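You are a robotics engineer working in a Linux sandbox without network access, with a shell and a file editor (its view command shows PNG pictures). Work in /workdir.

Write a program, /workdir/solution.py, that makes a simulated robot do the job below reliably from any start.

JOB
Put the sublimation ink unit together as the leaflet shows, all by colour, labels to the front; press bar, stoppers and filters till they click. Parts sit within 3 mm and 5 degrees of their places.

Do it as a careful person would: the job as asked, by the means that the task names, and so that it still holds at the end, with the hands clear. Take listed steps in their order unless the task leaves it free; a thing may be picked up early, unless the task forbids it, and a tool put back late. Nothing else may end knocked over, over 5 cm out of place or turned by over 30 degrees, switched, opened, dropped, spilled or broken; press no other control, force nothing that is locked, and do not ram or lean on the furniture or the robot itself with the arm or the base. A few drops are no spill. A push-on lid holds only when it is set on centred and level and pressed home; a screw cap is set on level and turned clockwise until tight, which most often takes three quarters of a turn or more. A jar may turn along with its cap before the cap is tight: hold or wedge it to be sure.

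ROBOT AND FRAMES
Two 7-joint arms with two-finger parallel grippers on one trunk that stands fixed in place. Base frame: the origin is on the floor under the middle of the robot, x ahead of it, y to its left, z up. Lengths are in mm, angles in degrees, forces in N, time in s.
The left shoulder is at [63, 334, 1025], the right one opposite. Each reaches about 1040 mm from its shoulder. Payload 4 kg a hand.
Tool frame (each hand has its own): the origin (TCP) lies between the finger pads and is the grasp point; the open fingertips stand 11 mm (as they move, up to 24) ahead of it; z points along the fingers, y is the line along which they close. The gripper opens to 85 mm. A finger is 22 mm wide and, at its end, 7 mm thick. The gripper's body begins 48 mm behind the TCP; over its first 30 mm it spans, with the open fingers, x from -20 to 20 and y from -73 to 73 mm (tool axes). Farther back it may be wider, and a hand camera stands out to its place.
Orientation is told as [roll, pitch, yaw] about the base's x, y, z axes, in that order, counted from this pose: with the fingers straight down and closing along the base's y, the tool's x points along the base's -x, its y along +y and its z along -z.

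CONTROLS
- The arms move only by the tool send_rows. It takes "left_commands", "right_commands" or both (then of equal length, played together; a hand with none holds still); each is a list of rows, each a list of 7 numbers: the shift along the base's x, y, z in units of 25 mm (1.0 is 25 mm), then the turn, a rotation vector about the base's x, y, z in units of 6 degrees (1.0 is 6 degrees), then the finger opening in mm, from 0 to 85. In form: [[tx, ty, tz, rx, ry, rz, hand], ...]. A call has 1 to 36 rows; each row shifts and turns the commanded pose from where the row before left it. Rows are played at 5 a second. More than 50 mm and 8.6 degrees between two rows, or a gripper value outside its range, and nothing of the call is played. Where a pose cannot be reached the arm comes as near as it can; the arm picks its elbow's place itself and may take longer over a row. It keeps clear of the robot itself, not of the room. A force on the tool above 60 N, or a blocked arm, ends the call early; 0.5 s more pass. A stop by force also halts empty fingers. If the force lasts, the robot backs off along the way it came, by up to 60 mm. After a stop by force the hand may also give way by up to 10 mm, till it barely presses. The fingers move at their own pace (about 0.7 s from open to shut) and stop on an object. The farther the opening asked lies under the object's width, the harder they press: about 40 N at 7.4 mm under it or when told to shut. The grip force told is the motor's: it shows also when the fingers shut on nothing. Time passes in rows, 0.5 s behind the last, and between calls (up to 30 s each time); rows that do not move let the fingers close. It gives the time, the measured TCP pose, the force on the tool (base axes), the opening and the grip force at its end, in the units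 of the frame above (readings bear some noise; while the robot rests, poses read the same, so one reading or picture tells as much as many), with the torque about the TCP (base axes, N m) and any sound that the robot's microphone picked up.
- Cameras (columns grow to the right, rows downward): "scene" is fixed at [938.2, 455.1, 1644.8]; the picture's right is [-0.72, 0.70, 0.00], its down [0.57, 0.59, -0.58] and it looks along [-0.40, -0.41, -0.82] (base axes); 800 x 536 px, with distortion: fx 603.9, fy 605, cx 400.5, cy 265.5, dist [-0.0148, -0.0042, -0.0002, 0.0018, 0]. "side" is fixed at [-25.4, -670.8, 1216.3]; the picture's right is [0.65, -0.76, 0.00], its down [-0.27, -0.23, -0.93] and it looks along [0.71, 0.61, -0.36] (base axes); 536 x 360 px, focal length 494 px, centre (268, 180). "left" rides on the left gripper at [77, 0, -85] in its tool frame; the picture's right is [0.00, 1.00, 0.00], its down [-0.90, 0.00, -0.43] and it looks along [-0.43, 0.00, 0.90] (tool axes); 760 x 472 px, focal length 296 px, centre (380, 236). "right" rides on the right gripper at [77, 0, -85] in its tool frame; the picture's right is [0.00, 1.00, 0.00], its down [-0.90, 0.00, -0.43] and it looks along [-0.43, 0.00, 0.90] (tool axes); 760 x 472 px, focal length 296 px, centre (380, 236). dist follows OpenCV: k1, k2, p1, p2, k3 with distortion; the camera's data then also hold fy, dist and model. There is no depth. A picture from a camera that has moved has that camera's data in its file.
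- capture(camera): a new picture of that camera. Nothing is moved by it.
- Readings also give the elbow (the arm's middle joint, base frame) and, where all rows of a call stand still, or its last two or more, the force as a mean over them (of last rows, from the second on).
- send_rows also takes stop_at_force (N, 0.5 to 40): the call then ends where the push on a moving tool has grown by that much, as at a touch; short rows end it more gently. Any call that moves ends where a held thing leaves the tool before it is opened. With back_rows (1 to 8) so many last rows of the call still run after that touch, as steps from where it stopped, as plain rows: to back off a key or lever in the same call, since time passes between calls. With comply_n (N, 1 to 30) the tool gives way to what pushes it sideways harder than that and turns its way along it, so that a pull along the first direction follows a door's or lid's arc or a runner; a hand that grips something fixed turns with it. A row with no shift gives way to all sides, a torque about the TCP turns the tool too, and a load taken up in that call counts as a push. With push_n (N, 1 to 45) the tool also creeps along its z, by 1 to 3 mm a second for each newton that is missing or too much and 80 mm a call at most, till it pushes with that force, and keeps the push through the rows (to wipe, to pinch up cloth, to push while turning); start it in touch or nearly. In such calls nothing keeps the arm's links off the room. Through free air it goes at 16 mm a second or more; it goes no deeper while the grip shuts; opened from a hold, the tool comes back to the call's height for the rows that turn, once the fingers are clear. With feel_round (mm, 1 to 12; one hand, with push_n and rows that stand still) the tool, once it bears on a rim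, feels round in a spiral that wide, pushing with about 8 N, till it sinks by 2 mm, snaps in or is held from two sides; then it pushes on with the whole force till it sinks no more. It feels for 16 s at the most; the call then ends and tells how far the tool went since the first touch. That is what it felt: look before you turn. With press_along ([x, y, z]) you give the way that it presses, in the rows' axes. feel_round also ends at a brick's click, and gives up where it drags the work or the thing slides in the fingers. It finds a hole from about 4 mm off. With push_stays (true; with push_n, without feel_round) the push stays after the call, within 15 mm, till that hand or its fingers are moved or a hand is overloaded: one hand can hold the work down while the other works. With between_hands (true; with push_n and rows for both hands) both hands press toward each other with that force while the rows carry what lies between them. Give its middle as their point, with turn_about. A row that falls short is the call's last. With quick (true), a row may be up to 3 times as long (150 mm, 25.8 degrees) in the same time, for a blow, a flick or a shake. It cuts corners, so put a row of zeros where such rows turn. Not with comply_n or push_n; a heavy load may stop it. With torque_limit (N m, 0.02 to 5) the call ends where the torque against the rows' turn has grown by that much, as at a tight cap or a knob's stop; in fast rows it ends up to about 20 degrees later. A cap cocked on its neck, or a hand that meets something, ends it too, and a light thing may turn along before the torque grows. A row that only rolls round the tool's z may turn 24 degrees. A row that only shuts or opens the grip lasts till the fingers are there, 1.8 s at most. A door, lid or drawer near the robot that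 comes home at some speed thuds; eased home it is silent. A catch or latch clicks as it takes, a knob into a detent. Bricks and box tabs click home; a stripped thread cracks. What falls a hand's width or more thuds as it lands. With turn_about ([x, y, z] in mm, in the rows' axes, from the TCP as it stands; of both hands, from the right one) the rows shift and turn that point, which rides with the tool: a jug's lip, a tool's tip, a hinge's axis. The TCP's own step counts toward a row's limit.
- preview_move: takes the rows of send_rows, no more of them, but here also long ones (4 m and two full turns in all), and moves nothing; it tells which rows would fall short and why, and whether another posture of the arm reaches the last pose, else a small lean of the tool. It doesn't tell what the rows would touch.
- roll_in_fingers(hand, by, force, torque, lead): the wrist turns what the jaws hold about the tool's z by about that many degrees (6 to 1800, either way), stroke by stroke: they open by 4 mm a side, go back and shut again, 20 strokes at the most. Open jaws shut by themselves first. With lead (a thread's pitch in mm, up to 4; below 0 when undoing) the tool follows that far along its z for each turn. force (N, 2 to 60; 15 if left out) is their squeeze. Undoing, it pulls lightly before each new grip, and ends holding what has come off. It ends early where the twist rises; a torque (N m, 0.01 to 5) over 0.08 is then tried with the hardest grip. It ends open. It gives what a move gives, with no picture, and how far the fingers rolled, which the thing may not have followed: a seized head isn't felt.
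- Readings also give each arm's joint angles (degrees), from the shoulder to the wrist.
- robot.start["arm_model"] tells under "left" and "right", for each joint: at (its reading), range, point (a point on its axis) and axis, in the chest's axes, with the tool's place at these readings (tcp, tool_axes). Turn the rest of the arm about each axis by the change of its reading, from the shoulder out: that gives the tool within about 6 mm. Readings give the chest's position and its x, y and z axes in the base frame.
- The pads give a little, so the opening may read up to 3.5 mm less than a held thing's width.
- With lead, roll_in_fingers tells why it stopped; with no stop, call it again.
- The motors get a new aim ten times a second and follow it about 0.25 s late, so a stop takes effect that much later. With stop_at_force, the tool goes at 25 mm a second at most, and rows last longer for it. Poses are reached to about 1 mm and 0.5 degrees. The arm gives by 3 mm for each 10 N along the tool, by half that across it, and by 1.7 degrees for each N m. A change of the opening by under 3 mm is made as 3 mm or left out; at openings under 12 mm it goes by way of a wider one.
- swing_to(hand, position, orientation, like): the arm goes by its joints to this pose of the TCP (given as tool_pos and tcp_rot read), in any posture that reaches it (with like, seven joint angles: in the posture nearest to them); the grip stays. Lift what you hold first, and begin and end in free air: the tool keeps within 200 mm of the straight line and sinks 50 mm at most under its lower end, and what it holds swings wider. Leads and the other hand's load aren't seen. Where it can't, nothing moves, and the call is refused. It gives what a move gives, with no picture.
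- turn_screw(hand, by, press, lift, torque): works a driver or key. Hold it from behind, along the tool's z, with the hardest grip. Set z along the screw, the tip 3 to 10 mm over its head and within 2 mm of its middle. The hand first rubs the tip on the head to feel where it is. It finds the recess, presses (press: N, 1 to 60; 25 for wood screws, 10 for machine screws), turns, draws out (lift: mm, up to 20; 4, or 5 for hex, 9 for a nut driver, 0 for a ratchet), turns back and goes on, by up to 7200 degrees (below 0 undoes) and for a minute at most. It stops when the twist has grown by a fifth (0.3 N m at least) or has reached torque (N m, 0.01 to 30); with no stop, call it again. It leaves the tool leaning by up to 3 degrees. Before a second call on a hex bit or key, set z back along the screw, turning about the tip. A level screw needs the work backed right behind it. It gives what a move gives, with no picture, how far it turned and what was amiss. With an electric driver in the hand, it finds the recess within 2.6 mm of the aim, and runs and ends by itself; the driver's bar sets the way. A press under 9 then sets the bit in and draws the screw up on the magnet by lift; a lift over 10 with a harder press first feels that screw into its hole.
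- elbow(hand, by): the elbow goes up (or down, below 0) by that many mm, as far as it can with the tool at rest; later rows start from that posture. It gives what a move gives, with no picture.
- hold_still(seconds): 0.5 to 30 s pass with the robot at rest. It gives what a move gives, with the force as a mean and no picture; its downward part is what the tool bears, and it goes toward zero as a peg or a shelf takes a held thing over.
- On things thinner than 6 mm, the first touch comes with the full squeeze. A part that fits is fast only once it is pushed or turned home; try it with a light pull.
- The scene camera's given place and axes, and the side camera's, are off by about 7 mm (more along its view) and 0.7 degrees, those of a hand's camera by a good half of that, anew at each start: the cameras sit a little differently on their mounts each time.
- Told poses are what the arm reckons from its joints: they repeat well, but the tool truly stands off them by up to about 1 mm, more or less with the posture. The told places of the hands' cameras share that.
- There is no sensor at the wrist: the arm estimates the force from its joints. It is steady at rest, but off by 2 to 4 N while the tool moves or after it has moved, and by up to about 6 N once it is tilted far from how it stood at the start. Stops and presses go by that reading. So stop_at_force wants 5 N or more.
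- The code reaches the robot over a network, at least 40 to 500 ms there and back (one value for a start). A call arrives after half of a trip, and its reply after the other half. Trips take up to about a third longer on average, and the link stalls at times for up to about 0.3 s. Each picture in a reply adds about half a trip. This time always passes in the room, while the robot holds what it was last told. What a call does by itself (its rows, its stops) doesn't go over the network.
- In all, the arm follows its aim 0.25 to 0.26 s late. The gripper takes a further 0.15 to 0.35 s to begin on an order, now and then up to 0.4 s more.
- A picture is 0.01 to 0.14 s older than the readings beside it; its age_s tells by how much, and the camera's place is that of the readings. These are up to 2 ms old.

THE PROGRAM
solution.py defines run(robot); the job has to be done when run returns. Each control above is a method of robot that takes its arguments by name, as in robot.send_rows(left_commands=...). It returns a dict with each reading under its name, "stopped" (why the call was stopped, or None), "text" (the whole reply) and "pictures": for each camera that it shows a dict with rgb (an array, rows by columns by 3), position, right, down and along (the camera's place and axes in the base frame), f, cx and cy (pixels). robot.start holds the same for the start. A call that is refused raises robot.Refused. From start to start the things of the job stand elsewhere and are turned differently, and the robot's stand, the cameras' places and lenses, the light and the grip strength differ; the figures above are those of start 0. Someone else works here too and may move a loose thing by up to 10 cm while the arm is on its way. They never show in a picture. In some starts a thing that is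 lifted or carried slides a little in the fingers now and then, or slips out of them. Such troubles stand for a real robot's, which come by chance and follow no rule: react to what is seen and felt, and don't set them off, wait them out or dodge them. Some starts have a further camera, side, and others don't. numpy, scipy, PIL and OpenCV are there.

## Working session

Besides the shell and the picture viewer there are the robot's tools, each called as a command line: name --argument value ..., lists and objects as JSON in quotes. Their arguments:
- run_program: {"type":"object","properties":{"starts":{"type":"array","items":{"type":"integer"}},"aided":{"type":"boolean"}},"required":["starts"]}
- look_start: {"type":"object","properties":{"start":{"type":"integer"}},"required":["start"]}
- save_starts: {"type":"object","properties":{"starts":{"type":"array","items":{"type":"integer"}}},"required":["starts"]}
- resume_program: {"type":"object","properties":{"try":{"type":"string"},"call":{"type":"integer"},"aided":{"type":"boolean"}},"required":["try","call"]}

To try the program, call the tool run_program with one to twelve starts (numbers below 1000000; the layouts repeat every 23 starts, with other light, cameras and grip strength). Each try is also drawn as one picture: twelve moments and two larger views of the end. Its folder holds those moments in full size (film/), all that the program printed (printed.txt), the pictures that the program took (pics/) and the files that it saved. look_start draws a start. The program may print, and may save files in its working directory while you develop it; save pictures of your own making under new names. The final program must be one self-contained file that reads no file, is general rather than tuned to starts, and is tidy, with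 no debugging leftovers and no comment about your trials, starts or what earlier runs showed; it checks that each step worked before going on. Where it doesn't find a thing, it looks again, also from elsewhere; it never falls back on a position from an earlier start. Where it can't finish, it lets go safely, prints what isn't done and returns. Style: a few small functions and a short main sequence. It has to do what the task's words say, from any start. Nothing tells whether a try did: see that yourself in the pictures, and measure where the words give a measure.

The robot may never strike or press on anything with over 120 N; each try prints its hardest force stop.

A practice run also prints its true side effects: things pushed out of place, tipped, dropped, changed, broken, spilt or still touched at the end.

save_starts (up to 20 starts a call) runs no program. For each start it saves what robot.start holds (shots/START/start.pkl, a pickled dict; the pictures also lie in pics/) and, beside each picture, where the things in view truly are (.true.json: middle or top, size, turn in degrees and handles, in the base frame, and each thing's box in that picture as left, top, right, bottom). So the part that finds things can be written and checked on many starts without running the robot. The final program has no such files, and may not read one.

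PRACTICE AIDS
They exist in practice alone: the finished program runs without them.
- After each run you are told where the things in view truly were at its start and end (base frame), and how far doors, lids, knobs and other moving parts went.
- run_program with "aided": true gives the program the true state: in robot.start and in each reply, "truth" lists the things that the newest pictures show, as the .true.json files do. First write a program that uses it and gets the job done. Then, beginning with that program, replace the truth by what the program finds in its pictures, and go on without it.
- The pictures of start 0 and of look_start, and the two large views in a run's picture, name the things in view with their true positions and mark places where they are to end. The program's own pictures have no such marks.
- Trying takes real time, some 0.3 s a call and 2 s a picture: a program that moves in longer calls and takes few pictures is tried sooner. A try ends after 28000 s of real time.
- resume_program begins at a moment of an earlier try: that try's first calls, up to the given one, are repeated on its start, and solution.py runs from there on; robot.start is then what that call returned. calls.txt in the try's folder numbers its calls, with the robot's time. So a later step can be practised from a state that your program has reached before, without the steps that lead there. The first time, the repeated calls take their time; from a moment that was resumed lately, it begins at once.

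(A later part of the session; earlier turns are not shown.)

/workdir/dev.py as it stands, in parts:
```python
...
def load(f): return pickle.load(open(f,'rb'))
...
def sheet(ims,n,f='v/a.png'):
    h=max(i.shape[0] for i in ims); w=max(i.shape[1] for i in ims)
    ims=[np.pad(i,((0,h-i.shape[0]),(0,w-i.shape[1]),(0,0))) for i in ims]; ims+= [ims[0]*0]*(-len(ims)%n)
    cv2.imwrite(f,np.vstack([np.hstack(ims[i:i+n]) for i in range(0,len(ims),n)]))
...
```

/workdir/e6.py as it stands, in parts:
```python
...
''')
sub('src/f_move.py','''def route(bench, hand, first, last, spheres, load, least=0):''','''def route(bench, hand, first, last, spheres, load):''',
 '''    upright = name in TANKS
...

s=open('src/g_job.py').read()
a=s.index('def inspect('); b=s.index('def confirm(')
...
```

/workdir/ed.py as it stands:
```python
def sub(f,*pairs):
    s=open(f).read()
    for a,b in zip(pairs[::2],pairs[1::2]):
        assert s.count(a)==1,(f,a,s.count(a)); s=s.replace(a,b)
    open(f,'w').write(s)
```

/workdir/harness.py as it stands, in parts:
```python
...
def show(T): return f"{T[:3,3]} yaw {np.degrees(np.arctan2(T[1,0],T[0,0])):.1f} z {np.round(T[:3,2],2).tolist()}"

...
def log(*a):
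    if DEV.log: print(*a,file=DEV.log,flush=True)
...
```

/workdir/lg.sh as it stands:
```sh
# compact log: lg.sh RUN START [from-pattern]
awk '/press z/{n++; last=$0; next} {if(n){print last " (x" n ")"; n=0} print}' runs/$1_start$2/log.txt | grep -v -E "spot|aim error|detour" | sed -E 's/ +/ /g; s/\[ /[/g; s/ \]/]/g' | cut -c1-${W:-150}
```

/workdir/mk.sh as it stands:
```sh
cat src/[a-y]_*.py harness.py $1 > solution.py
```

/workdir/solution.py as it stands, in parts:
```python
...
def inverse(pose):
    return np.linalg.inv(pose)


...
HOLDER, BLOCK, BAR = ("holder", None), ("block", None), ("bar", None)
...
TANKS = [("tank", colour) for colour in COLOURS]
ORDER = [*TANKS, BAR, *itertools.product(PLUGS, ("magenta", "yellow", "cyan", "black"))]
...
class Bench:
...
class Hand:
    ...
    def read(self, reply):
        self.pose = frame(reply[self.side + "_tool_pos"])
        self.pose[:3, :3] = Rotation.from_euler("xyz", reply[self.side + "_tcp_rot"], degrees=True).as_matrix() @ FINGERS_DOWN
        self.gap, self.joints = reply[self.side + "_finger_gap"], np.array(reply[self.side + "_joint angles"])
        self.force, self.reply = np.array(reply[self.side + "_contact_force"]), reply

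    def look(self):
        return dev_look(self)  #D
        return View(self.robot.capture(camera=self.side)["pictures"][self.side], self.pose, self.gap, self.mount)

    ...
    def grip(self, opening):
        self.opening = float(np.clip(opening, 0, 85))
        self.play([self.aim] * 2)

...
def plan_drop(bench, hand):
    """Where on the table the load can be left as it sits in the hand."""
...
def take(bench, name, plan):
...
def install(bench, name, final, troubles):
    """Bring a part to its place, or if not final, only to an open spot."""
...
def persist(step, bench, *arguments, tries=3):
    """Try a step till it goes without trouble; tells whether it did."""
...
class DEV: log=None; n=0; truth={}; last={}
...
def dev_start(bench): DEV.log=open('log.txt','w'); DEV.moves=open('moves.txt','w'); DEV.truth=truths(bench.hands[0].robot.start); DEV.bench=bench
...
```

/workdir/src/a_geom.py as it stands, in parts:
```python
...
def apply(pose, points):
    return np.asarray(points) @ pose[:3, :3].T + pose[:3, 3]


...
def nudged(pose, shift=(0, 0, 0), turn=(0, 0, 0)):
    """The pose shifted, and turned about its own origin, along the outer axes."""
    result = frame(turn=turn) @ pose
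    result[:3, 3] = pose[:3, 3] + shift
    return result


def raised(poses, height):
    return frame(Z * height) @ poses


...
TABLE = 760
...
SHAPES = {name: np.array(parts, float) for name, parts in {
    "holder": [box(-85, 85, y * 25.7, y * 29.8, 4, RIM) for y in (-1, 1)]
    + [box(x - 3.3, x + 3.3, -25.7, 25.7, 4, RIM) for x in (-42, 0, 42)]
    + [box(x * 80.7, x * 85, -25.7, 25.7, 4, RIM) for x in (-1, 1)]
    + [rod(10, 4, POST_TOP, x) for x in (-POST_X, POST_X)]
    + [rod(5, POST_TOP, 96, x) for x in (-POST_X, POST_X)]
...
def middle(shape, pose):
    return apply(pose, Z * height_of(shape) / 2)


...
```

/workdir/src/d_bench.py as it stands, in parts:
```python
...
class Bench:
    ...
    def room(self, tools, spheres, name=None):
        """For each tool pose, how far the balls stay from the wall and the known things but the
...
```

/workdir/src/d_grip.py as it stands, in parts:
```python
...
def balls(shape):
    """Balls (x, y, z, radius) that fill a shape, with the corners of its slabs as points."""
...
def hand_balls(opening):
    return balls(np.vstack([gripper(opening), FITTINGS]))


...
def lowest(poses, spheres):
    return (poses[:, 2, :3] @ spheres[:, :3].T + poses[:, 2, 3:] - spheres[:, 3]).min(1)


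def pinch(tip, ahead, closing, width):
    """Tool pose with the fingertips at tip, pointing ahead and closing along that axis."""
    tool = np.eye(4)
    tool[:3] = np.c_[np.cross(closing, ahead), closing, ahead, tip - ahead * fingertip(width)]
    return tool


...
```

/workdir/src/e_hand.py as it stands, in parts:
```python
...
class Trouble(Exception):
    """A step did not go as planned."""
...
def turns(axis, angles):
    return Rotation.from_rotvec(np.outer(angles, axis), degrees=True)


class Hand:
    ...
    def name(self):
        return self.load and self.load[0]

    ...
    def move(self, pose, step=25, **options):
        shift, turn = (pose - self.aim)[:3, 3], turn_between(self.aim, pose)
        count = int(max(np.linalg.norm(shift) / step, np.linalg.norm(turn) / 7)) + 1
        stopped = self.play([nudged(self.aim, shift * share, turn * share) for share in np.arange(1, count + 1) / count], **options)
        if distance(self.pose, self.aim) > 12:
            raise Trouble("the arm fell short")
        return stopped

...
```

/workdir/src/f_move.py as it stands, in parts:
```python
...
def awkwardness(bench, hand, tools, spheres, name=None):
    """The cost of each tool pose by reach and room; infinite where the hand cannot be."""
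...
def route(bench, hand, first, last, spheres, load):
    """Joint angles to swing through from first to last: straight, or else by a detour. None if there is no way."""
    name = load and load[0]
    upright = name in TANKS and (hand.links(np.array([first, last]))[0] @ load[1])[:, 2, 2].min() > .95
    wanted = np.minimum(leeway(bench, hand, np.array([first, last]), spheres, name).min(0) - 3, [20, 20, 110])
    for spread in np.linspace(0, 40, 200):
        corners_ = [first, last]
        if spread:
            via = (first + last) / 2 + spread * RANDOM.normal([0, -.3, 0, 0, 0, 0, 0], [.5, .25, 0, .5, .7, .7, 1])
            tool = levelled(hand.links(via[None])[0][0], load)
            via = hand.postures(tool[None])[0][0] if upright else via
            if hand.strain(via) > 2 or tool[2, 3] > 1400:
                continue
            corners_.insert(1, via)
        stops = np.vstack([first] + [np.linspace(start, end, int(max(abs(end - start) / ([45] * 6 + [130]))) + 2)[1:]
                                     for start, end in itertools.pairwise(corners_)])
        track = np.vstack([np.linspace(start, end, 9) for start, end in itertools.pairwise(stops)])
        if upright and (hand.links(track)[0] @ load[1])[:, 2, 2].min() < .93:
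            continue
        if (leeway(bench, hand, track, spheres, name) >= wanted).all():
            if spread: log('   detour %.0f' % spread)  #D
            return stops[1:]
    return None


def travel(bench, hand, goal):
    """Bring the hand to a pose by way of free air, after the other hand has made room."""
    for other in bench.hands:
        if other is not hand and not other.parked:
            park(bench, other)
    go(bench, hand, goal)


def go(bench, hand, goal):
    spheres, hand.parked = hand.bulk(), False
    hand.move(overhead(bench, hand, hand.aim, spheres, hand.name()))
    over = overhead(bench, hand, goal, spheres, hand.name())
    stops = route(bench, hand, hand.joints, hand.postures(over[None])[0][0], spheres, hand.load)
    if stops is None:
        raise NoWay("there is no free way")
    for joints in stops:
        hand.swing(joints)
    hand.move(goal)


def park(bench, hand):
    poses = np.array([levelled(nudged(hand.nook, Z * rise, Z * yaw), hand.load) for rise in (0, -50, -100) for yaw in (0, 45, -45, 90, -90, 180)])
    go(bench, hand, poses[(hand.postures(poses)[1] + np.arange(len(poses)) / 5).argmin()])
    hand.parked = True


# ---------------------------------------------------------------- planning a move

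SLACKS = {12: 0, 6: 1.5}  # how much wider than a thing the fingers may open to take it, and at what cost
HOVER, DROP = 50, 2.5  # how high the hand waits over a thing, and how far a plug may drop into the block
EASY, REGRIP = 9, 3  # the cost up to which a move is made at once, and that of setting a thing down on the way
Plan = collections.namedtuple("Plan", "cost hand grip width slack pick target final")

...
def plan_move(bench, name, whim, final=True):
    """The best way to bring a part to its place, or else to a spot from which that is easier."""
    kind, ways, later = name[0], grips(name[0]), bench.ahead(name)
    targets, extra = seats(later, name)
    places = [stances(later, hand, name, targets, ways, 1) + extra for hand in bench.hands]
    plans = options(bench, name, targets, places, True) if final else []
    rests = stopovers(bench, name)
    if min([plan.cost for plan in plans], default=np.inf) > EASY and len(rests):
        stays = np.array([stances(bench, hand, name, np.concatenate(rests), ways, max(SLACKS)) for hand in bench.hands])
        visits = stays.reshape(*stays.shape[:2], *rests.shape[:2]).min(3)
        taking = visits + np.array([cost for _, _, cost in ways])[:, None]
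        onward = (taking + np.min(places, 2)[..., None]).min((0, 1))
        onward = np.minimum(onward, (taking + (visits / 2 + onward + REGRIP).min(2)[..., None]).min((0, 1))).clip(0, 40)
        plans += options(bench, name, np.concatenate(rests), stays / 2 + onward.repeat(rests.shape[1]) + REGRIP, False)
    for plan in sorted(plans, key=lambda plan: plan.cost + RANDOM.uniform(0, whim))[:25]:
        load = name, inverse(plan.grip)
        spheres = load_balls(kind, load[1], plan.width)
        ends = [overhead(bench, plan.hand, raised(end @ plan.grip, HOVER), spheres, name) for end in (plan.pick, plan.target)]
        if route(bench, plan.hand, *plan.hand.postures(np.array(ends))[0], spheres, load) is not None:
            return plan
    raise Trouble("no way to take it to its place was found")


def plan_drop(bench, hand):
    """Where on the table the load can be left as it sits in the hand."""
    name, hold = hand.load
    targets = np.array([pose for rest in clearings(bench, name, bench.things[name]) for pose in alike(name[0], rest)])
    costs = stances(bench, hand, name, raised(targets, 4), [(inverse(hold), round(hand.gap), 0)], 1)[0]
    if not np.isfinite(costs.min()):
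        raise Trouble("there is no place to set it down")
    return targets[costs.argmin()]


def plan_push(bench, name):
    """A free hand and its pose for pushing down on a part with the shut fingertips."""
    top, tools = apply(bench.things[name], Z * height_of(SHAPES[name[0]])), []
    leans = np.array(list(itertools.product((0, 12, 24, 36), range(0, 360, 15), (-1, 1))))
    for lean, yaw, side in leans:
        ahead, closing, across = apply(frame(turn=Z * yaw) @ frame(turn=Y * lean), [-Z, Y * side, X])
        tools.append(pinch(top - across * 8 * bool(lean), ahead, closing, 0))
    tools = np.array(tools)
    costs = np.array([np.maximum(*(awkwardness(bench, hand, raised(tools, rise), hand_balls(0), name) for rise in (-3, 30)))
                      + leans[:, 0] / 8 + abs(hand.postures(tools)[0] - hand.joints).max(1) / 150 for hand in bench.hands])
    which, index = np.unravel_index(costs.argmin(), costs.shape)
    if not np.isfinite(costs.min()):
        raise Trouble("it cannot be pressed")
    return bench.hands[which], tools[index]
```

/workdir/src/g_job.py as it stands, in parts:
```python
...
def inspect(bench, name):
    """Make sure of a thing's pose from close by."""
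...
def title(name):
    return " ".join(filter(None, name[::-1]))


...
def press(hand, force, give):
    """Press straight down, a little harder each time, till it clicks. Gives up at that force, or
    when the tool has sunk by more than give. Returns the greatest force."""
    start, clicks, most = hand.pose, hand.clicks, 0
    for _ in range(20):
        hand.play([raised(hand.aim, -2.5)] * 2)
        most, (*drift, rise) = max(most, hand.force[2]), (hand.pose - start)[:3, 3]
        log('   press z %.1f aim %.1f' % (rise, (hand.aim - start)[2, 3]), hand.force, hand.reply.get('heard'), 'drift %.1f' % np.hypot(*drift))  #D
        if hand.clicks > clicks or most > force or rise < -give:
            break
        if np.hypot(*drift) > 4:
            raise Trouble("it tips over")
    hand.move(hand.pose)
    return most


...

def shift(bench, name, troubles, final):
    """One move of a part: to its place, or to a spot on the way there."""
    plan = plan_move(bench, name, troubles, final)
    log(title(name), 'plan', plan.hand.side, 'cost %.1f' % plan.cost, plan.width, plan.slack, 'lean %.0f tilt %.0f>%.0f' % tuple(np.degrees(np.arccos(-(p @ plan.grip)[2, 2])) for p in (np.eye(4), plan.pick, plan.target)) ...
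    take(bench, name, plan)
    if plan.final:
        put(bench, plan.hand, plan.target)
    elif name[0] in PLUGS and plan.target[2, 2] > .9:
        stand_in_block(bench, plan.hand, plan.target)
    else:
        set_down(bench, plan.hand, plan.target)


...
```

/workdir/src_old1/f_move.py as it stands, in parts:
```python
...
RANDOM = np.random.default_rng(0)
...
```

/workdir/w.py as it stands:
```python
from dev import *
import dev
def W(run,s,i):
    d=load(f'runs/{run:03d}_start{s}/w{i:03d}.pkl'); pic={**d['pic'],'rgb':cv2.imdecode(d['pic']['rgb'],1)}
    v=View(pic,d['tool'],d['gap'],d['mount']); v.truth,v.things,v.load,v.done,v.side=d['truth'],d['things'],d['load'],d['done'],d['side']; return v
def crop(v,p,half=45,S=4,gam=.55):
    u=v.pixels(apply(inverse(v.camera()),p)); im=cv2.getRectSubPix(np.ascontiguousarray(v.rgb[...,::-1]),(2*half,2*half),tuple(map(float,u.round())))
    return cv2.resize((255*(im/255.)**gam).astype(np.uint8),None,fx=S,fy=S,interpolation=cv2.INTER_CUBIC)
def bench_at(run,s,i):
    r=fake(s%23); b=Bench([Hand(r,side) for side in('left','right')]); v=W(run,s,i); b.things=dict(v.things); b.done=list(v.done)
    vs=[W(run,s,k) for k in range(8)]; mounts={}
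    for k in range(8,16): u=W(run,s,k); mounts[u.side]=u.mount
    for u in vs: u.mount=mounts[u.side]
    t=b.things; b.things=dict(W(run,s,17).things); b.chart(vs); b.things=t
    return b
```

View /workdir/v/a.png

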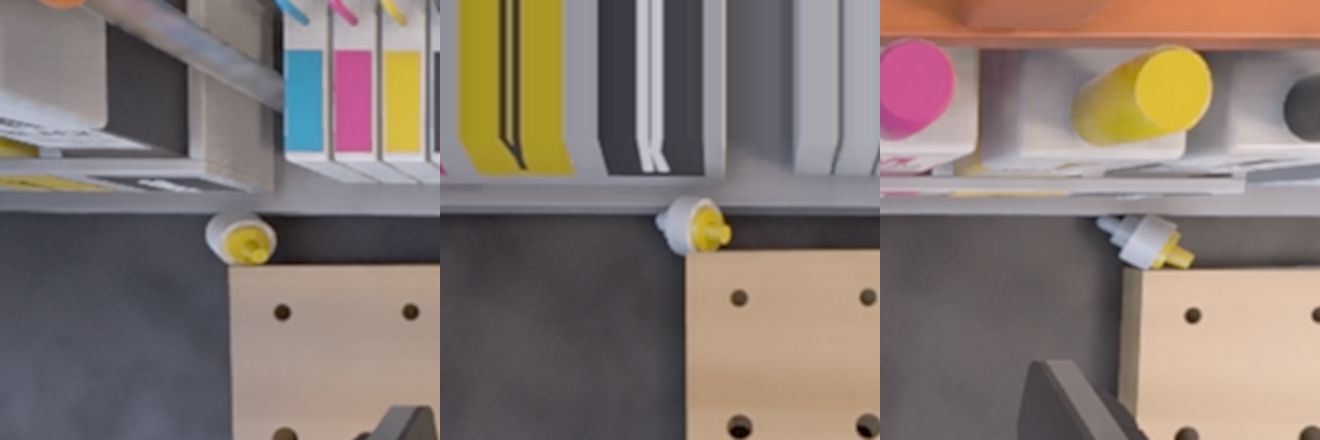

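```bash
cd /workdir && export OMP_NUM_THREADS=1 OPENBLAS_NUM_THREADS=1 && cp -r src src_old4 && cat > /tmp/e.py <<'E'
import sys; sys.path.insert(0,'/workdir')
from ed import sub
sub('src/f_move.py','''    """The best way to bring a part to its place, or else to a spot from which that is easier."""''','''    """The best way to bring a part to its place, or else to a spot from which that is easier. None if there is no way."""''',
'''    raise Trouble("no way to take it to its place was found")
''','''    return None


def plan_sweep(bench, name, count=3000):
    """A hand, its pose behind a thing that cannot be taken, and the way to push it into the open with the shut fingertips."""
    pose, body, spheres = bench.things[name], balls(SHAPES[name[0]]), hand_balls(0)
    centre, ways = middle(SHAPES[name[0]], pose), turns(Z, RANDOM.uniform(0, 360, count)).apply(X)
    behind = ((centre - apply(pose, body[:, :3])) @ ways.T + body[:, 3:]).max(0) + RANDOM.uniform(10, 22, count)
    leans = Rotation.from_euler("ZYZ", RANDOM.uniform(0, [360, 50, 360], (count, 3)), degrees=True).as_matrix()
    tools = np.array([pinch(centre - way * back, -lean[:, 2], lean[:, 1], 0) for way, back, lean in zip(ways, behind, leans)])
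    heights = RANDOM.uniform(2, min(13, 2 * body[:, 3].max() - 4), count)
    tools[:, 2, 3] += lowest(pose[None], body) + heights - lowest(tools, spheres)

    def pushed(poses, share):
        return np.array([nudged(start, way * share) for start, way in zip(poses, ways * SWEEP)])

    gaps = [np.minimum(*bench.room(pushed([pose] * count, share), body, name)) for share in (.2, .5, 1)]
    costs = np.where(np.min(gaps, 0) > -3, 80 / np.maximum(gaps[-1], 1), np.inf) + heights / 4
    costs = np.tile(costs + np.maximum(bench.front + 60 - centre[0] - ways[:, 0] * SWEEP, 0), (2, 1))
    for hand, cost in zip(bench.hands, costs):
        for poses, moving in ((tools, None), (raised(tools, HOVER), None), (pushed(tools, .5), name), (pushed(tools, 1), name)):
            cost[np.isfinite(cost)] += awkwardness(bench, hand, poses[np.isfinite(cost)], spheres, moving) / 2
    which, index = cheapest(costs, "there is no way to take it")
    return bench.hands[which], tools[index], ways[index] * SWEEP


def cheapest(costs, trouble):
    if not np.isfinite(costs.min()):
        raise Trouble(trouble)
    return np.unravel_index(costs.argmin(), costs.shape)
''','''    if not np.isfinite(costs.min()):
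        raise Trouble("there is no place to set it down")
    return targets[costs.argmin()]
''','''    return targets[cheapest(costs, "there is no place to set it down")]
''','''    which, index = np.unravel_index(costs.argmin(), costs.shape)
    if not np.isfinite(costs.min()):
        raise Trouble("it cannot be pressed")
''','''    which, index = cheapest(costs, "it cannot be pressed")
''','''HOVER, DROP = 50, 2.5  # how high the hand waits over a thing, and how far a plug may drop into the block
''','''HOVER, DROP = 50, 2.5  # how high the hand waits over a thing, and how far a plug may drop into the block
SWEEP = 55  # how far the fingertips go to push a thing out of a corner
''')
sub('src/g_job.py','''def shift(bench, name, troubles, final):
    """One move of a part: to its place, or to a spot on the way there."""
    plan = plan_move(bench, name, troubles, final)
''','''def sweep(bench, name):
    """Push a part out of a corner, and find it again."""
    hand, tool, way = plan_sweep(bench, name)
    log(title(name), 'sweep', hand.side, way, 'tilt %.0f' % np.degrees(np.arccos(-tool[2, 2])))  #D
    hand.opening = 0.0
    travel(bench, hand, raised(tool, HOVER))
    if not hand.move(tool, step=5, stop_at_force=7):
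        hand.move(nudged(tool, way), step=3, stop_at_force=7)
    hand.move(raised(hand.aim, HOVER))
    inspect(bench, name)


def shift(bench, name, troubles, final):
    """One move of a part: to its place, or to a spot on the way there."""
    plan = plan_move(bench, name, troubles, final)
    if plan is None:
        sweep(bench, name)
        return
''')
E
python /tmp/e.py && cat > k38.py <<'E'
from w import *
b=bench_at(20,116,130); n=('filter','yellow')
for k in range(4):
    t=time.time(); h,tool,way=plan_sweep(b,n)
    print(h.side,show(tool),'y',tool[:3,1],way,'low',lowest(tool[None],hand_balls(0))-TABLE,[b.room(nudged(tool,way*s)[None],hand_balls(0),n if s else None)[0] for s in (0,.25,.5,1)],time.time()-t)
    b2=copy.copy(b); b2.things=dict(b.things); b2.things[n]=nudged(b.things[n],way*.7); p=plan_move(b2,n,0); print('  then',p and (p.cost,p.final))
E
python k38.py
```

```text
left [642.3 -20.  795.4] yaw 77.0 z [0.54, -0.44, -0.72] y [0.8 0.1 0.6] [-20.3  51.1   0. ] low [9.6] [array([1.8]), array([0.2]), array([4.7]), array([14.8])] 0.856593132019043
  then (np.float64(5.68946428355426), True)
left [640.2 -26.4 798.9] yaw 109.1 z [0.4, -0.01, -0.92] y [0.9 0.4 0.4] [-12.4  53.6   0. ] low [12.4] [array([2.]), array([1.6]), array([4.3]), array([10.5])] 0.8288407325744629
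  then (np.float64(7.555250630496121), True)
left [641.  -29.4 800.5] yaw -147.3 z [0.65, -0.07, -0.76] y [-0.3  0.9 -0.3] [-22.2  50.3   0. ] low [13.6] [array([1.1]), array([0.1]), array([2.2]), array([12.9])] 0.8222177028656006
  then (np.float64(5.829504378958442), True)
right [645.1 -32.5 797.9] yaw -21.9 z [0.37, 0.3, -0.88] y [-0.2 -0.9 -0.4] [-22.4  50.2   0. ] low [10.9] [array([2.]), array([-1.2]), array([0.8]), array([13.9])] 0.699315071105957
  then (np.float64(5.839969246191077), True)
```

```bash
cd /workdir && grep -H "TROUBLE" runs/0{1[0-9],20}_start*/log.txt | sed -E 's/runs\///; s/\/log.txt:TROUBLE//' | cut -c1-110 | awk '{k=$0; c[k]++; if(c[k]==1) o[++n]=k} END{for(i=1;i<=n;i++) print c[o[i]], o[i]}'
```

```text
1 015_start1 cyan tank it slipped out of the fingers
1 015_start1 bar the fingers did not close on it
1 015_start1 yellow stopper it found no way there; nothing moved
3 015_start2 bar the fingers did not close on it
1 015_start2 magenta stopper it found no way there; nothing moved
1 016_start0 black tank it did not go in
8 016_start0 black tank there is no free way
1 016_start1 bar the holder is not where it was
1 016_start1 yellow stopper there is no free way
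7 016_start1 black stopper the black stopper was not found
1 016_start1 black stopper there is no free way
2 016_start2 cyan stopper the cyan tank is not where it was
1 016_start2 black stopper the black stopper was not found
2 016_start2 yellow filter the yellow tank is not where it was
6 016_start2 cyan filter the cyan tank is not where it was
3 017_start46 bar the holder is not where it was
2 017_start46 bar there is no place to set it down
3 017_start46  there is no place to set it down
1 017_start47 magenta filter the fingers met something
5 017_start47 yellow filter it could not be turned the right way
5 017_start49 magenta stopper it could not be turned the right way
5 017_start53 magenta filter it could not be turned the right way
1 018_start69 bar it is not in its place
4 018_start69 bar no way to take it to its place was found
1 018_start70 black stopper the black stopper is not where it was
3 018_start70 black stopper the black stopper was not found
1 018_start70 black stopper it slipped out of the fingers
1 018_start72 magenta tank no way to take it to its place was found
2 018_start72 magenta stopper the arm fell short
1 018_start72 magenta filter there is no free way
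1 018_start72 black filter the black filter is not where it was
2 018_start87 yellow filter no way to take it to its place was found
4 018_start87 black tank the holder is not where it was
1 018_start87 yellow stopper there is no free way
1 018_start87 magenta filter there is no free way
2 020_start116 yellow filter it slipped out of the fingers
1 020_start116 yellow filter the yellow filter was not found
5 020_start116 yellow filter no way to take it to its place was found
1 020_start118 magenta filter it slipped out of the fingers
1 020_start118 black filter it is not in its place
1 020_start118 black filter the black filter was not found
1 020_start123 black stopper the black tank is not where it was
1 020_start123 black filter the black tank is not where it was
1 020_start127 black stopper the black stopper is not where it was
1 020_start131 black filter it has shifted in the fingers
1 020_start133 magenta stopper the fingers did not close on it
1 020_start133 yellow filter it slipped out of the fingers
1 020_start133 black filter it is not in its place
1 020_start133 black filter no way to take it to its place was found
4 020_start133 black filter the black filter was not found
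```

```bash
cd /workdir && cat > x_b.py <<'E'

def topple(bench, name, turn):
    inspect(bench, name); plan = plan_move(bench, name, 0, False); take(bench, name, plan); hand = plan.hand
    target = plan_drop(bench, hand); tool = target @ inverse(hand.load[1])
    travel(bench, hand, raised(tool, 80)); hand.move(nudged(hand.aim, turn=turn)); hand.load = None; hand.grip(85); hand.robot.hold_still(seconds=2); hand.look()
    log('toppled', show(DEV.truth[name]))

def run(robot):
    bench = Bench([Hand(robot, side) for side in ("left", "right")])
    dev_start(bench)
    persist(survey, bench)
    lying = [n for n in ORDER[5:] if n in bench.things and bench.things[n][2, 2] < .9]
    for n in lying[:1] + lying[-1:]:
        inspect(bench, n); before = bench.things[n]
        try: sweep(bench, n)
        except Trouble as e: log('TROUBLE', e)
        log('swept', title(n), (bench.things[n] - before)[:3, 3])
    for n, turn in zip(TANKS[:2], (Y * 40, X * -40)):
        topple(bench, n, turn)
        for troubles in range(1, 6):
            try: install(bench, n, True, troubles); break
            except Trouble as e: log('TROUBLE', title(n), e)
    things = dict(bench.things); later = copy.copy(bench); later.things = {k: v for k, v in things.items() if k not in bench.done}
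    try:
        hand, tool, way = plan_sweep(later, HOLDER); hand.opening = 0.
        travel(bench, hand, raised(tool, HOVER)); hand.move(tool, step=5, stop_at_force=7); hand.move(nudged(tool, way * 1.3), step=3, stop_at_force=20); hand.move(raised(hand.aim, HOVER)); hand.look()
        log('holder moved', show(DEV.truth[HOLDER]), 'was', show(things[HOLDER]))
    except Trouble as e: log('TROUBLE', e)
    persist(install, bench, TANKS[2], True, tries=5)
    persist(withdraw, bench)
    print(bench.done)
E
sh mk.sh x_b.py && python -c "import ast;ast.parse(open('solution.py').read())"
```

```text
(no output)
```

run_program --starts '[115,117]' --aided true

```text
start 115: the program ran to its end; ended at 962 s after 499 calls; force stops 0; side effects: none; picture: runs/025_start115/film.png
truly, at the start (base frame, mm): ink tank holder middle [696.0, 151.0, 808.0], turned -88.0 degrees; cyan ink tank middle [592.0, 320.0, 804.0], turned -112.0 degrees; magenta ink tank middle [787.0, 259.0, 804.0], turned 152.0 degrees; yellow ink tank middle [679.0, 345.0, 804.0], turned -78.0 degrees; black ink tank middle [621.0, 433.0, 804.0], turned 3.0 degrees; retaining bar middle [530.0, 231.0, 766.0], turned 89.0 degrees; cyan fill stopper middle [516.0, -41.0, 767.0], turned -27.0 degrees; magenta fill stopper middle [707.0, -65.0, 767.0], turned -127.0 degrees; yellow fill stopper middle [621.0, 145.0, 767.0], turned -179.0 degrees; black fill stopper middle [729.0, -24.0, 767.0], turned 136.0 degrees; cyan air filter middle [658.0, -50.0, 768.0], turned 55.0 degrees; magenta air filter middle [566.0, 171.0, 768.0], turned -153.0 degrees; yellow air filter middle [605.0, 105.0, 768.0], turned 8.0 degrees; black air filter middle [506.0, 93.0, 768.0],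 turned 27.0 degrees; plug block middle [580.0, -5.0, 766.0], turned -90.0 degrees; leaflet middle [693.0, -335.0, 893.0], turned -104.0 degrees
truly, at the end (base frame, mm): ink tank holder middle [738.0, 148.0, 808.0], turned -97.0 degrees; cyan ink tank middle [748.0, 242.0, 811.0], turned -97.0 degrees; magenta ink tank middle [743.0, 201.0, 811.0], turned -97.0 degrees; yellow ink tank middle [739.0, 159.0, 811.0], turned -97.0 degrees; black ink tank middle [621.0, 433.0, 804.0], turned 3.0 degrees; retaining bar middle [529.0, 231.0, 766.0], turned 88.0 degrees; cyan fill stopper middle [516.0, -41.0, 767.0], turned -27.0 degrees; magenta fill stopper middle [707.0, -65.0, 767.0], turned -127.0 degrees; yellow fill stopper middle [621.0, 149.0, 767.0], turned 91.0 degrees; black fill stopper middle [729.0, -24.0, 767.0], turned 136.0 degrees; cyan air filter middle [688.0, -47.0, 768.0], turned 129.0 degrees; magenta air filter middle [527.0, 127.0, 770.0], turned 96.0 degrees; yellow air filter middle [631.0, 11.0, 768.0], turned -102.0 degrees; black air filter middle [545.0, 95.0, 768.0], turned -70.0 degrees
truly, parts that move: sticky roll turns from 0 (shut) to 360 (open) degrees: 0 at the start, 0 to 0 on the way, 0 at the end
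yellow tank: the holder is not where it was
[('tank', 'cyan'), ('tank', 'magenta'), ('tank', 'yellow')]

start 117: the program ran to its end; ended at 1208 s after 629 calls; force stops 0; side effects: none; picture: runs/025_start117/film.png
truly, at the start (base frame, mm): ink tank holder middle [691.0, 138.0, 808.0], turned -90.0 degrees; cyan ink tank middle [572.0, 328.0, 804.0], turned -81.0 degrees; magenta ink tank middle [718.0, 397.0, 804.0], turned -124.0 degrees; yellow ink tank middle [720.0, 324.0, 804.0], turned 77.0 degrees; black ink tank middle [617.0, 448.0, 804.0], turned -52.0 degrees; retaining bar middle [575.0, 208.0, 779.0], turned -62.0 degrees; cyan fill stopper middle [754.0, -56.0, 767.0], turned -37.0 degrees; magenta fill stopper middle [516.0, 327.0, 767.0], turned 15.0 degrees; yellow fill stopper middle [517.0, -5.0, 767.0], turned -33.0 degrees; black fill stopper middle [761.0, 47.0, 767.0], turned 168.0 degrees; cyan air filter middle [611.0, 27.0, 780.0], turned -92.0 degrees; magenta air filter middle [701.0, -55.0, 768.0], turned -83.0 degrees; yellow air filter middle [517.0, -151.0, 768.0], turned 129.0 degrees; black air filter middle [655.0, -40.0, 768.0], turned -99.0 degrees; plug block middle [589.0, 6.0, 766.0], turned -92.0 degrees; leaflet middle [693.0, -335.0, 893.0], turned -104.0 degrees
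truly, at the end (base frame, mm): ink tank holder middle [704.0, 139.0, 808.0], turned -95.0 degrees; cyan ink tank middle [712.0, 234.0, 811.0], turned -96.0 degrees; magenta ink tank middle [709.0, 192.0, 811.0], turned -96.0 degrees; yellow ink tank middle [705.0, 151.0, 811.0], turned -95.0 degrees; black ink tank middle [617.0, 448.0, 804.0], turned -52.0 degrees; retaining bar middle [575.0, 208.0, 779.0], turned -62.0 degrees; cyan fill stopper middle [754.0, -56.0, 767.0], turned -37.0 degrees; magenta fill stopper middle [537.0, 357.0, 767.0], turned 98.0 degrees; yellow fill stopper middle [517.0, -5.0, 767.0], turned -33.0 degrees; black fill stopper middle [761.0, 47.0, 767.0], turned 168.0 degrees; cyan air filter middle [611.0, 27.0, 780.0], turned -92.0 degrees; magenta air filter middle [701.0, -55.0, 768.0], turned -83.0 degrees; yellow air filter middle [517.0, -151.0, 768.0], turned 129.0 degrees; black air filter middle [682.0, -39.0, 768.0], turned 15.0 degrees
truly, parts that move: sticky roll turns from 0 (shut) to 360 (open) degrees: 0 at the start, 0 to 0 on the way, 0 at the end
yellow tank: the holder is not where it was
[('tank', 'cyan'), ('tank', 'magenta'), ('tank', 'yellow')]
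```

```bash
cd /workdir && for s in 115 117; do echo == $s; W=135 sh lg.sh 025 $s | grep -v -E " hold | sighting "; done
```

```text
== 115
 w18 inspect magenta stopper | 0.61 err [0.8 -0.8 0.] 0.1
magenta stopper sweep left [48.1 -26.7 0.] tilt 18
 w21 inspect magenta stopper | 0.51 err [0.2 -0. 0.] 0.7
swept magenta stopper [-0.5 0.7 0.]
 w24 inspect black filter | 0.47 err [0.1 -0.7 0.5] 0.7 | 0.12 (8 83) | 0.09 (1 105)
black filter sweep right [53.8 11.5 0.] tilt 6
 w27 inspect black filter | 0.43 err [-0.1 0.4 0.5] 89.8 | 0.12 (1 33) | 0.08 (6 178)
swept black filter [39.7 1.3 -0.]
 w30 inspect cyan tank | 0.79 err [-0.2 0.3 0.] 0.0
toppled [582.9 269.3 777.] yaw 16.0 z [0.28, -0.96, 0.0]
 w35 inspect cyan tank | 0.64 err [-0.2 -0.3 0.] 90.1 | 0.64 (0 90) | 0.64 (0 90)
cyan tank plan right cost 9.4 50 12 lean 50 tilt 40>50 [592. 308. 760.] t 403
cyan tank plan left cost 1.5 50 12 lean 0 tilt 0>0 final t 451
 sunk to -1.2 [-2.5 1.3 -2.5]
 w43 inspect magenta tank | 0.78 err [-0.7 -0.1 -0.] 0.2
toppled [610.3 108.3 785.] yaw -140.0 z [-0.64, 0.77, 0.0]
 w48 inspect magenta tank | 0.07 err [34. 4.3 19.1] 119.2 | 0.05 (346 95) | 0.00 (446 180)
 w51 inspect magenta tank | 0.25 err [-4.5 5.8 0.] 180.0 | 0.23 (17 180) | 0.22 (7 180)
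magenta tank plan left cost 9.1 34 12 lean 65 tilt 25>65 [610. 208. 760.] t 580
magenta tank plan left cost 1.6 50 12 lean 0 tilt 0>0 final t 623
 sunk to -1.6 [-1.2 2.1 -0.9]
holder moved [741.9 179.8 760.] yaw -97.0 z [0.0, 0.0, 1.0] was [693.6 183.6 760.] yaw -87.7 z [0.0, 0.0, 1.0]
 w60 inspect yellow tank | 0.78 err [-0.7 -0.2 0.] 0.4
yellow tank plan left cost 1.6 50 12 lean 0 tilt 0>0 final t 708
TROUBLE yellow tank the holder is not where it was
 w78 inspect yellow tank | 0.77 err [-0. 0.1 0.] 0.1
yellow tank plan left cost 2.3 50 12 lean 20 tilt 20>20 final t 910
 sunk to -1.2 [0.4 -0.6 -1.4]
== 117
 w18 inspect magenta stopper | 0.47 err [0.5 0.1 -0.] 0.8
magenta stopper sweep right [42.1 35.4 0.] tilt 35
 w21 inspect magenta stopper | 0.51 err [0.9 -0.3 0.] 90.8
swept magenta stopper [24.6 13.6 0.]
 w24 inspect black filter | 0.46 err [-1.1 0. 0.5] 0.6 | 0.19 (3 30) | 0.04 (7 93)
black filter sweep right [27.6 -47.6 0.] tilt 17
 w27 inspect black filter | 0.41 err [-1.2 -1. 0.5] 90.3 | 0.16 (2 46) | 0.11 (73 103)
swept black filter [33.2 0.3 0.]
 w30 inspect cyan tank | 0.80 err [0.1 -0. 0.] 0.2
toppled [573.1 291.2 777.] yaw 24.0 z [0.41, -0.91, 0.0]
 w35 inspect cyan tank | 0.59 err [0.1 -0.2 -0.] 90.2 | 0.58 (0 90) | 0.55 (0 90)
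cyan tank sweep left [-3.6 54.9 0.] tilt 22
 w38 inspect cyan tank | 0.77 err [1. -0.6 0.] 118.8 | 0.77 (1 119) | 0.77 (1 119)
cyan tank plan left cost 16.0 50 6 lean 100 tilt 10>10 [653.3 362.9 777.] t 442
TROUBLE cyan tank it slipped out of the fingers
TROUBLE cyan tank stopped in row 1 (left hand): the held thing left the tool; the commanded pose is now the measured one
 w42 inspect cyan tank | 0.75 err [0.7 -0.3 0.] 119.6 | 0.75 (1 120) | 0.53 (1 120)
cyan tank plan left cost 12.9 50 6 lean 65 tilt 25>65 [620. 334. 760.] t 480
cyan tank plan left cost 1.5 50 12 lean 0 tilt 0>0 final t 520
 sunk to -1.7 [1.9 1.1 -0.1]
 w50 inspect magenta tank | 0.86 err [0.8 -0.3 -0.] 0.3
toppled [556.2 300.4 776.6] yaw 160.0 z [0.34, 0.92, 0.19]
 w55 inspect magenta tank | 0.39 err [-2.8 -2.2 -8.] 115.5 | 0.38 (9 128) | 0.38 (9 115)
magenta tank plan left cost 8.8 50 12 lean 65 tilt 25>65 [548. 134. 760.] t 630
TROUBLE magenta tank the magenta tank is not where it was
 w75 inspect magenta tank | 0.51 err [1.1 -1.7 -8.] 114.4 | 0.50 (8 114) | 0.34 (8 127)
magenta tank plan left cost 8.9 50 12 lean 65 tilt 25>65 [548. 134. 760.] t 816
magenta tank plan left cost 1.8 50 12 lean 0 tilt 0>0 final t 851
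 sunk to -0.9 [1.2 -0.7 2.1]
holder moved [706.8 170.9 760.] yaw -95.0 z [0.0, 0.0, 1.0] was [690.4 169.5 760.] yaw -90.1 z [0.0, 0.0, 1.0]
 w84 inspect yellow tank | 0.79 err [0.3 -0.6 -0.] 0.1
yellow tank plan left cost 1.6 50 12 lean 0 tilt 0>0 final t 952
TROUBLE yellow tank the holder is not where it was
 w104 inspect yellow tank | 0.82 err [0.1 -0.8 -0.] 0.5
yellow tank plan left cost 1.6 50 12 lean 0 tilt 0>0 final t 1152
 sunk to -1.5 [-0.2 -0.7 -1.6]
```

```bash
cd /workdir && grep -E "^w19 " runs/025_start115/moves.txt | cut -c1-260 | tail -9; echo; grep -E "^w25 " runs/025_start115/moves.txt | cut -c1-260 | tail -9;  echo; grep -E "^w19 " runs/025_start117/moves.txt | cut -c1-260 | tail -9; grep -E "^w(39|40) " runs/025_start117/moves.txt | cut -c1-200 | tail -16
```

```text
w19 l t 224.3 p [ 554.3  172.7 1174.4] aim-p [-0.  0. -0.] F [-2.   0.7  0.2] gap 0.0 ff 34.5 q [13, 14, -3, 70, -4, 76, -66] 
w19 l t 228.6 p [683.3 -48.3 939.2] aim-p [-0.4 -0.  -0.1] F [-1.9 -0.3 -1. ] gap 0.0 ff 34.4 q [27, 54, 1, 42, -13, 70, -128] 
w19 l t 230.2 p [683.1 -47.1 839.1] aim-p [ 0.3 -0.1  0. ] F [-0.8 -0.5 -0.1] gap 0.0 ff 34.7 q [26, 59, 0, 52, -14, 57, -124] 
w19 l t 233.4 p [684.  -47.5 801.6] aim-p [0. 0. 0.] F [-1.3  0.7  1.9] gap 0.0 ff 34.2 q [26, 61, 0, 53, -15, 53, -123] {'stopped': "stopped in row 11 (left hand): the force on the tool changed by as much as was asked; the commanded pose now lies on the row's
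w19 l t 234.8 p [683.1 -47.6 851.1] aim-p [0.9 0.1 0.5] F [-0.7 -0.6 -1.4] gap 0.0 ff 33.8 q [27, 58, 1, 51, -15, 58, -125] 
w19 l t 236.5 p [683.1 -47.5 931.3] aim-p [0.9 0.  0.3] F [-2.1 -0.1 -0.4] gap 85.2 ff 0.1 q [27, 54, 2, 43, -14, 69, -127] 
w19 l t 240.2 p [487.  -83.4 917.8] aim-p [-0.1  0.   0.1] F [ 0.2 -0.1 -1. ] gap 85.2 ff 0.0 q [43, 50, 1, 53, -4, 83, -78] 
w19 l t 242.5 p [ 623.1 -112.7  950.7] aim-p [0.2 0.2 0.2] F [-1.   1.2 -1.3] gap 85.2 ff 0.1 q [46, 48, 2, 56, 19, 59, -53] 
w19 l t 243.5 p [ 624.4 -111.8  951.1] aim-p [-0.2  0.3 -0. ] F [-1.   1.2 -0.5] gap 85.2 ff 0.0 q [46, 48, 2, 56, 19, 59, -53] 

w25 r t 305.4 p [522.4  96.3 837.8] aim-p [ 0.5  0.1 -0.7] F [-0.2 -0.6  1.4] gap 0.0 ff 34.8 q [44, 51, -2, 66, 6, 59, 24] 
w25 r t 307.3 p [521.9  96.2 937.2] aim-p [ 1.   0.2 -0.1] F [ 1.2 -1.6  0.1] gap 0.0 ff 34.3 q [43, 46, -3, 58, 6, 72, 25] 
w25 r t 309.9 p [ 491.  -154.9 1152.6] aim-p [ 0.   0.5 -0.1] F [ 0.4 -0.3  1.1] gap 0.0 ff 34.5 q [24, 10, 0, 78, 3, 77, 11] 
w25 r t 312.6 p [ 308.6 -322.9 1221.1] aim-p [ 0.2 -0.1  0.2] F [ 0.3 -1.2 -0.5] gap 0.0 ff 34.4 q [3, -26, 0, 98, 2, 82, -3] 
w25 r t 313.6 p [ 308.3 -325.  1221.3] aim-p [ 0.3  0.4 -0. ] F [ 1.5 -0.3  0.6] gap 0.0 ff 34.8 q [3, -26, 0, 98, 2, 82, -3] 
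w25 l t 314.7 p [ 306.4  325.  1221.1] aim-p [-0.1  0.1  0.1] F [-1.2 -0.1  0.1] gap 85.2 ff 0.1 q [2, -26, 0, 98, 1, 83, -2] 
w25 l t 317.3 p [ 476.6  203.3 1116.6] aim-p [-0.5  0.4  0.1] F [-0.1  0.8 -0.2] gap 85.2 ff 0.0 q [22, 2, -3, 96, 14, 63, -34] 
w25 l t 320.1 p [496.  -25.3 927.2] aim-p [ 0.3  0.3 -0. ] F [-1.4  0.   0.6] gap 85.2 ff 0.1 q [49, 30, 0, 94, 26, 43, -66] 
w25 l t 321.6 p [497.1 -24.4 856.9] aim-p [0.2 0.3 0.5] F [-1.6  0.9  1.6] gap 85.2 ff 0.1 q [51, 36, 4, 99, 30, 32, -72] 

w19 r t 228.7 p [523.1 335.7 842.6] aim-p [ 0.  -0.7 -0.5] F [1.2 0.7 1.7] gap 0.0 ff 28.8 q [60, 61, -2, 54, 30, 37, 89] 
w19 r t 230.5 p [523.  335.8 941.9] aim-p [ 0.1 -0.8  0.2] F [ 1.6 -0.2  3.2] gap 0.0 ff 27.9 q [59, 55, -6, 48, 28, 49, 96] 
w19 r t 234.0 p [ 564.4  -79.2 1179.1] aim-p [-0.6  0.1 -0.6] F [ 1.  -0.4  4.1] gap 0.0 ff 28.2 q [30, 15, -4, 72, 15, 66, 46] 
w19 r t 237.4 p [ 305.1 -322.7 1220.2] aim-p [ 0.3 -0.1 -0.2] F [-1.1 -0.2  3.1] gap 0.0 ff 28.4 q [4, -26, 0, 98, 2, 82, -3] 
w19 r t 238.3 p [ 305.5 -323.9 1219.8] aim-p [-0.2 -0.4  0.2] F [-1.4 -1.2  2.4] gap 0.0 ff 28.4 q [4, -26, 0, 98, 2, 82, -3] 
w19 l t 239.3 p [ 306.8  324.5 1221.2] aim-p [-0.4  0.1  0.3] F [ 0.6  1.1 -1.1] gap 84.8 ff 0.0 q [3, -26, 0, 98, 1, 83, -2] 
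w19 l t 241.9 p [ 451.2  294.4 1094.5] aim-p [-0.   0.   0.8] F [2.4 0.3 1.2] gap 84.8 ff 0.0 q [10, -5, -1, 108, 10, 54, -18] 
w19 l t 244.6 p [503.  209.8 931.8] aim-p [-0.7  0.1  0.6] F [1.6 1.2 1.1] gap 84.8 ff 0.1 q [22, 15, 1, 118, 20, 25, -37] 
w19 l t 246.3 p [502.5 211.1 851.9] aim-p [0.1 0.3 0.5] F [1.6 2.9 1.7] gap 84.8 ff 0.0 q [28, 25, 10, 124, 26, 9, -45] 
w39 l t 445.7 p [483.4 329.9 956.5] aim-p [-0.3  0.5 -0.9] F [ 1.9  0.  -0.5] gap 56.1 ff 0.0 q [-2, 7, -2, 124, 1, 24, 0] 
w39 l t 450.1 p [591.  267.9 939.1] aim-p [-0.4  0.  -0.3] F [ 0.4  0.3 -0.6] gap 56.1 ff 0.1 q [0, 33, -2, 83, -10, 61, 70] 
w39 l t 452.0 p [591.2 269.4 839.1] aim-p [-0.6  0.3 -0.4] F [1.  0.9 0.8] gap 56.1 ff 0.0 q [-1, 40, -3, 90, -10, 46, 73] 
w40 l t 453.6 p [590.7 269.9 818.7] aim-p [ 0.1 -0.2 -0.4] F [1.7 0.  0.1] gap 56.1 ff 0.0 q [-1, 42, -3, 91, -10, 43, 73] 
w40 l t 455.5 p [591.2 269.3 788.4] aim-p [-0.4  0.4 -0.1] F [1.1 1.2 1.3] gap 56.1 ff 0.0 q [-1, 45, -4, 92, -10, 39, 74] 
w40 l t 457.3 p [591.3 269.4 788.7] aim-p [-0.5  0.3 -0.4] F [1.2 1.2 2. ] gap 50.0 ff 28.4 q [-1, 45, -4, 92, -10, 39, 74] 
w40 l t 459.2 p [591.6 269.5 839.6] aim-p [0. 0. 0.] F [ 1.3  1.4 -0.4] gap 41.2 ff 0.1 q [0, 40, -2, 90, -11, 46, 73] {'stopped': 'stopped in row 3 (left hand): the held thing left the tool; the comm
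w40 l t 459.9 p [591.7 269.5 839.5] aim-p [0. 0. 0.] F [ 1.4  1.4 -0.4] gap 41.2 ff 0.1 q [0, 40, -2, 90, -11, 46, 73] {'stopped': 'stopped in row 1 (left hand): the held thing left the tool; the comm
w40 l t 460.9 p [591.7 269.5 839.6] aim-p [ 0.   0.  -0.1] F [ 1.4  1.4 -0.3] gap 41.2 ff 0.0 q [0, 40, -2, 90, -11, 46, 73] 
w40 l t 462.4 p [591.7 269.5 839.6] aim-p [ 0.   0.  -0.1] F [ 1.4  1.4 -0.3] gap 47.2 ff 0.0 q [0, 40, -2, 90, -11, 46, 73] 
w40 l t 464.2 p [591.6 269.2 939.3] aim-p [0.1 0.3 0.2] F [ 0.8 -0.6  0.2] gap 47.2 ff 0.1 q [0, 33, -2, 83, -9, 61, 70] 
w40 l t 465.9 p [591.6 269.3 939.3] aim-p [0.1 0.2 0.2] F [ 0.8 -0.7  0.2] gap 85.3 ff 0.0 q [0, 33, -2, 83, -9, 61, 70] 
w40 l t 471.2 p [484.6 282.7 955.1] aim-p [0.6 0.1 0.6] F [ 3.3  1.4 -0.6] gap 85.3 ff 0.0 q [12, 8, 3, 123, 8, 24, -15] 
w40 l t 472.2 p [485.  284.4 955.3] aim-p [0.2 0.  0.3] F [2.7 1.1 0.1] gap 85.3 ff 0.0 q [11, 8, 3, 123, 7, 24, -14] 
```

```bash
cd /workdir && export OMP_NUM_THREADS=1 OPENBLAS_NUM_THREADS=1 && cat > k39.py <<'E'
from w import *
n=('filter','cyan')
for i in (3,8,15,16,18,19,21,30):
    v=W(25,115,i); print(i, show(v.truth[n]) if n in v.truth else None,'|', show(v.things[n]) if n in v.things else None)
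ims=[crop(W(25,115,i),[690,-50,767],half=100,S=2) for i in (17,18,20,21)]
sheet(ims,4)
E
python k39.py; grep "spot" runs/025_start115/log.txt | head -16 | cut -c1-120
```

```text
3 [666.6 -37.7 768. ] yaw 55.0 z [-0.57, -0.82, 0.0] | None
8 [666.6 -37.7 768. ] yaw 55.0 z [-0.57, -0.82, 0.0] | None
15 [666.6 -37.7 768. ] yaw 55.0 z [-0.57, -0.82, 0.0] | None
16 [666.6 -37.7 768. ] yaw 55.0 z [-0.57, -0.82, 0.0] | [666.9 -37.9 768.5] yaw -124.5 z [-0.57, -0.82, 0.0]
18 [666.6 -37.7 768. ] yaw 55.0 z [-0.57, -0.82, 0.0] | [666.9 -37.9 768.5] yaw -124.5 z [-0.57, -0.82, 0.0]
19 [678.6 -35.3 768. ] yaw 129.0 z [0.63, -0.78, 0.0] | [666.9 -37.9 768.5] yaw -124.5 z [-0.57, -0.82, 0.0]
21 [678.6 -35.3 768. ] yaw 129.0 z [0.63, -0.78, 0.0] | [666.9 -37.9 768.5] yaw -124.5 z [-0.57, -0.82, 0.0]
30 [678.6 -35.3 768. ] yaw 129.0 z [0.63, -0.78, 0.0] | [666.9 -37.9 768.5] yaw -124.5 z [-0.57, -0.82, 0.0]
  w7 spot holder | 0.74 err [-2.8  1.   0. ] 0.6
  w7 spot block | 0.75 err [-1.2  0.1  0. ] 0.1 | 0.73 (1 0)
  w7 spot bar | 0.77 err [-2.5  0.1 -0.2] 0.0 | 0.52 (22 99) | 0.52 (22 99)
  w7 spot cyan tank | 0.65 err [-1.8  0.4  0. ] 0.6
  w7 spot magenta tank | 0.64 err [-2.4  0.3 -0. ] 0.6
  w7 spot yellow tank | 0.67 err [-2.4 -0.2  0. ] 0.2
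  w7 spot black tank | 0.52 err [-2.4 -0.2  0. ] 0.3 | 0.15 (32 10)
  w15 spot cyan filter | 0.50 err [ 0.4 -0.3  0.5] 0.5 | 0.22 (2 28) | 0.20 (2 10)
  w15 spot magenta filter | 0.37 err [-0.3  0.4  0.5] 0.6
  w15 spot yellow filter | 0.36 err [-0.3  0.3  0.5] 0.1 | 0.15 (3 28) | 0.05 (2 46)
  w15 spot black filter | 0.31 err [-0.4  0.2  0.5] 0.8 | 0.10 (2 121) | 0.06 (454 133)
  w15 spot cyan stopper | 0.49 err [0.2 0.  0. ] 0.7 | 0.49 (0 0)
  w15 spot magenta stopper | 0.51 err [ 0.9 -0.8  0. ] 0.3 | 0.19 (1 154)
  w15 spot yellow stopper | 0.48 err [-0.4  0.1  0. ] 0.1 | 0.02 (2 167)
  w15 spot black stopper | 0.16 err [-1.7 -1.8  0. ] 21.4 | 0.09 (1 25) | 0.08 (6 0)
  w68 spot holder | 0.64 err [0.7 0.1 0. ] 0.4
```

View /workdir/v/a.png

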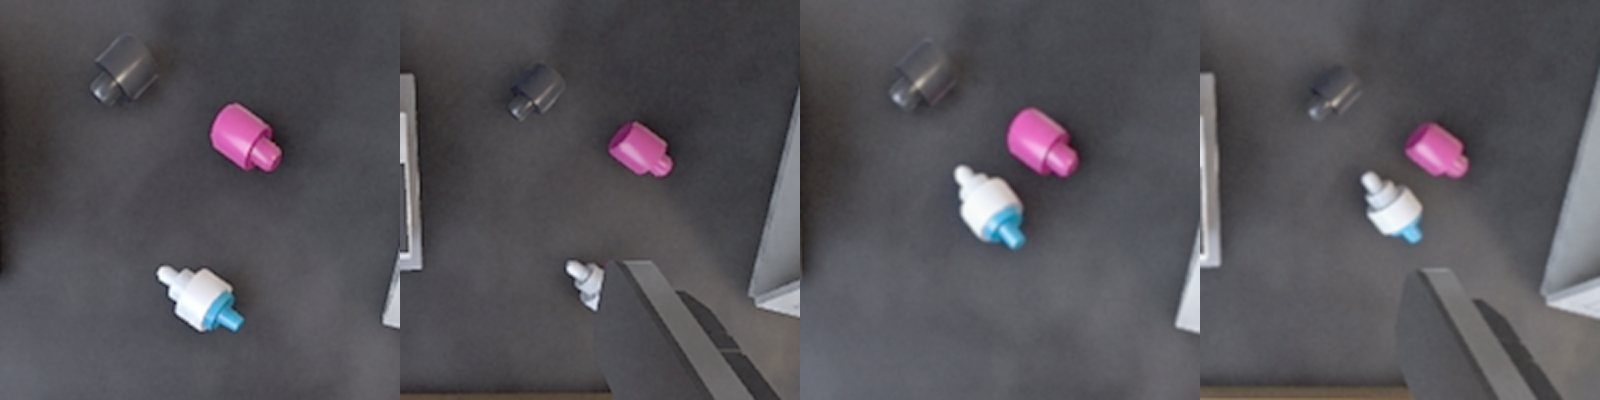

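```bash
cd /workdir && cat > /tmp/e.py <<'E'
import sys; sys.path.insert(0,'/workdir')
from ed import sub
sub('src/g_job.py','''            hand.move(hand.pose)
            if not hand.load:
                hand.grip(hand.gap + 6)''','''            with contextlib.suppress(Trouble):
                hand.move(hand.pose)
            if not hand.load:
                hand.grip(hand.gap + 6)''')
E
python /tmp/e.py && sh mk.sh && python -c "import ast;ast.parse(open('solution.py').read())"
```

```text
(no output)
```

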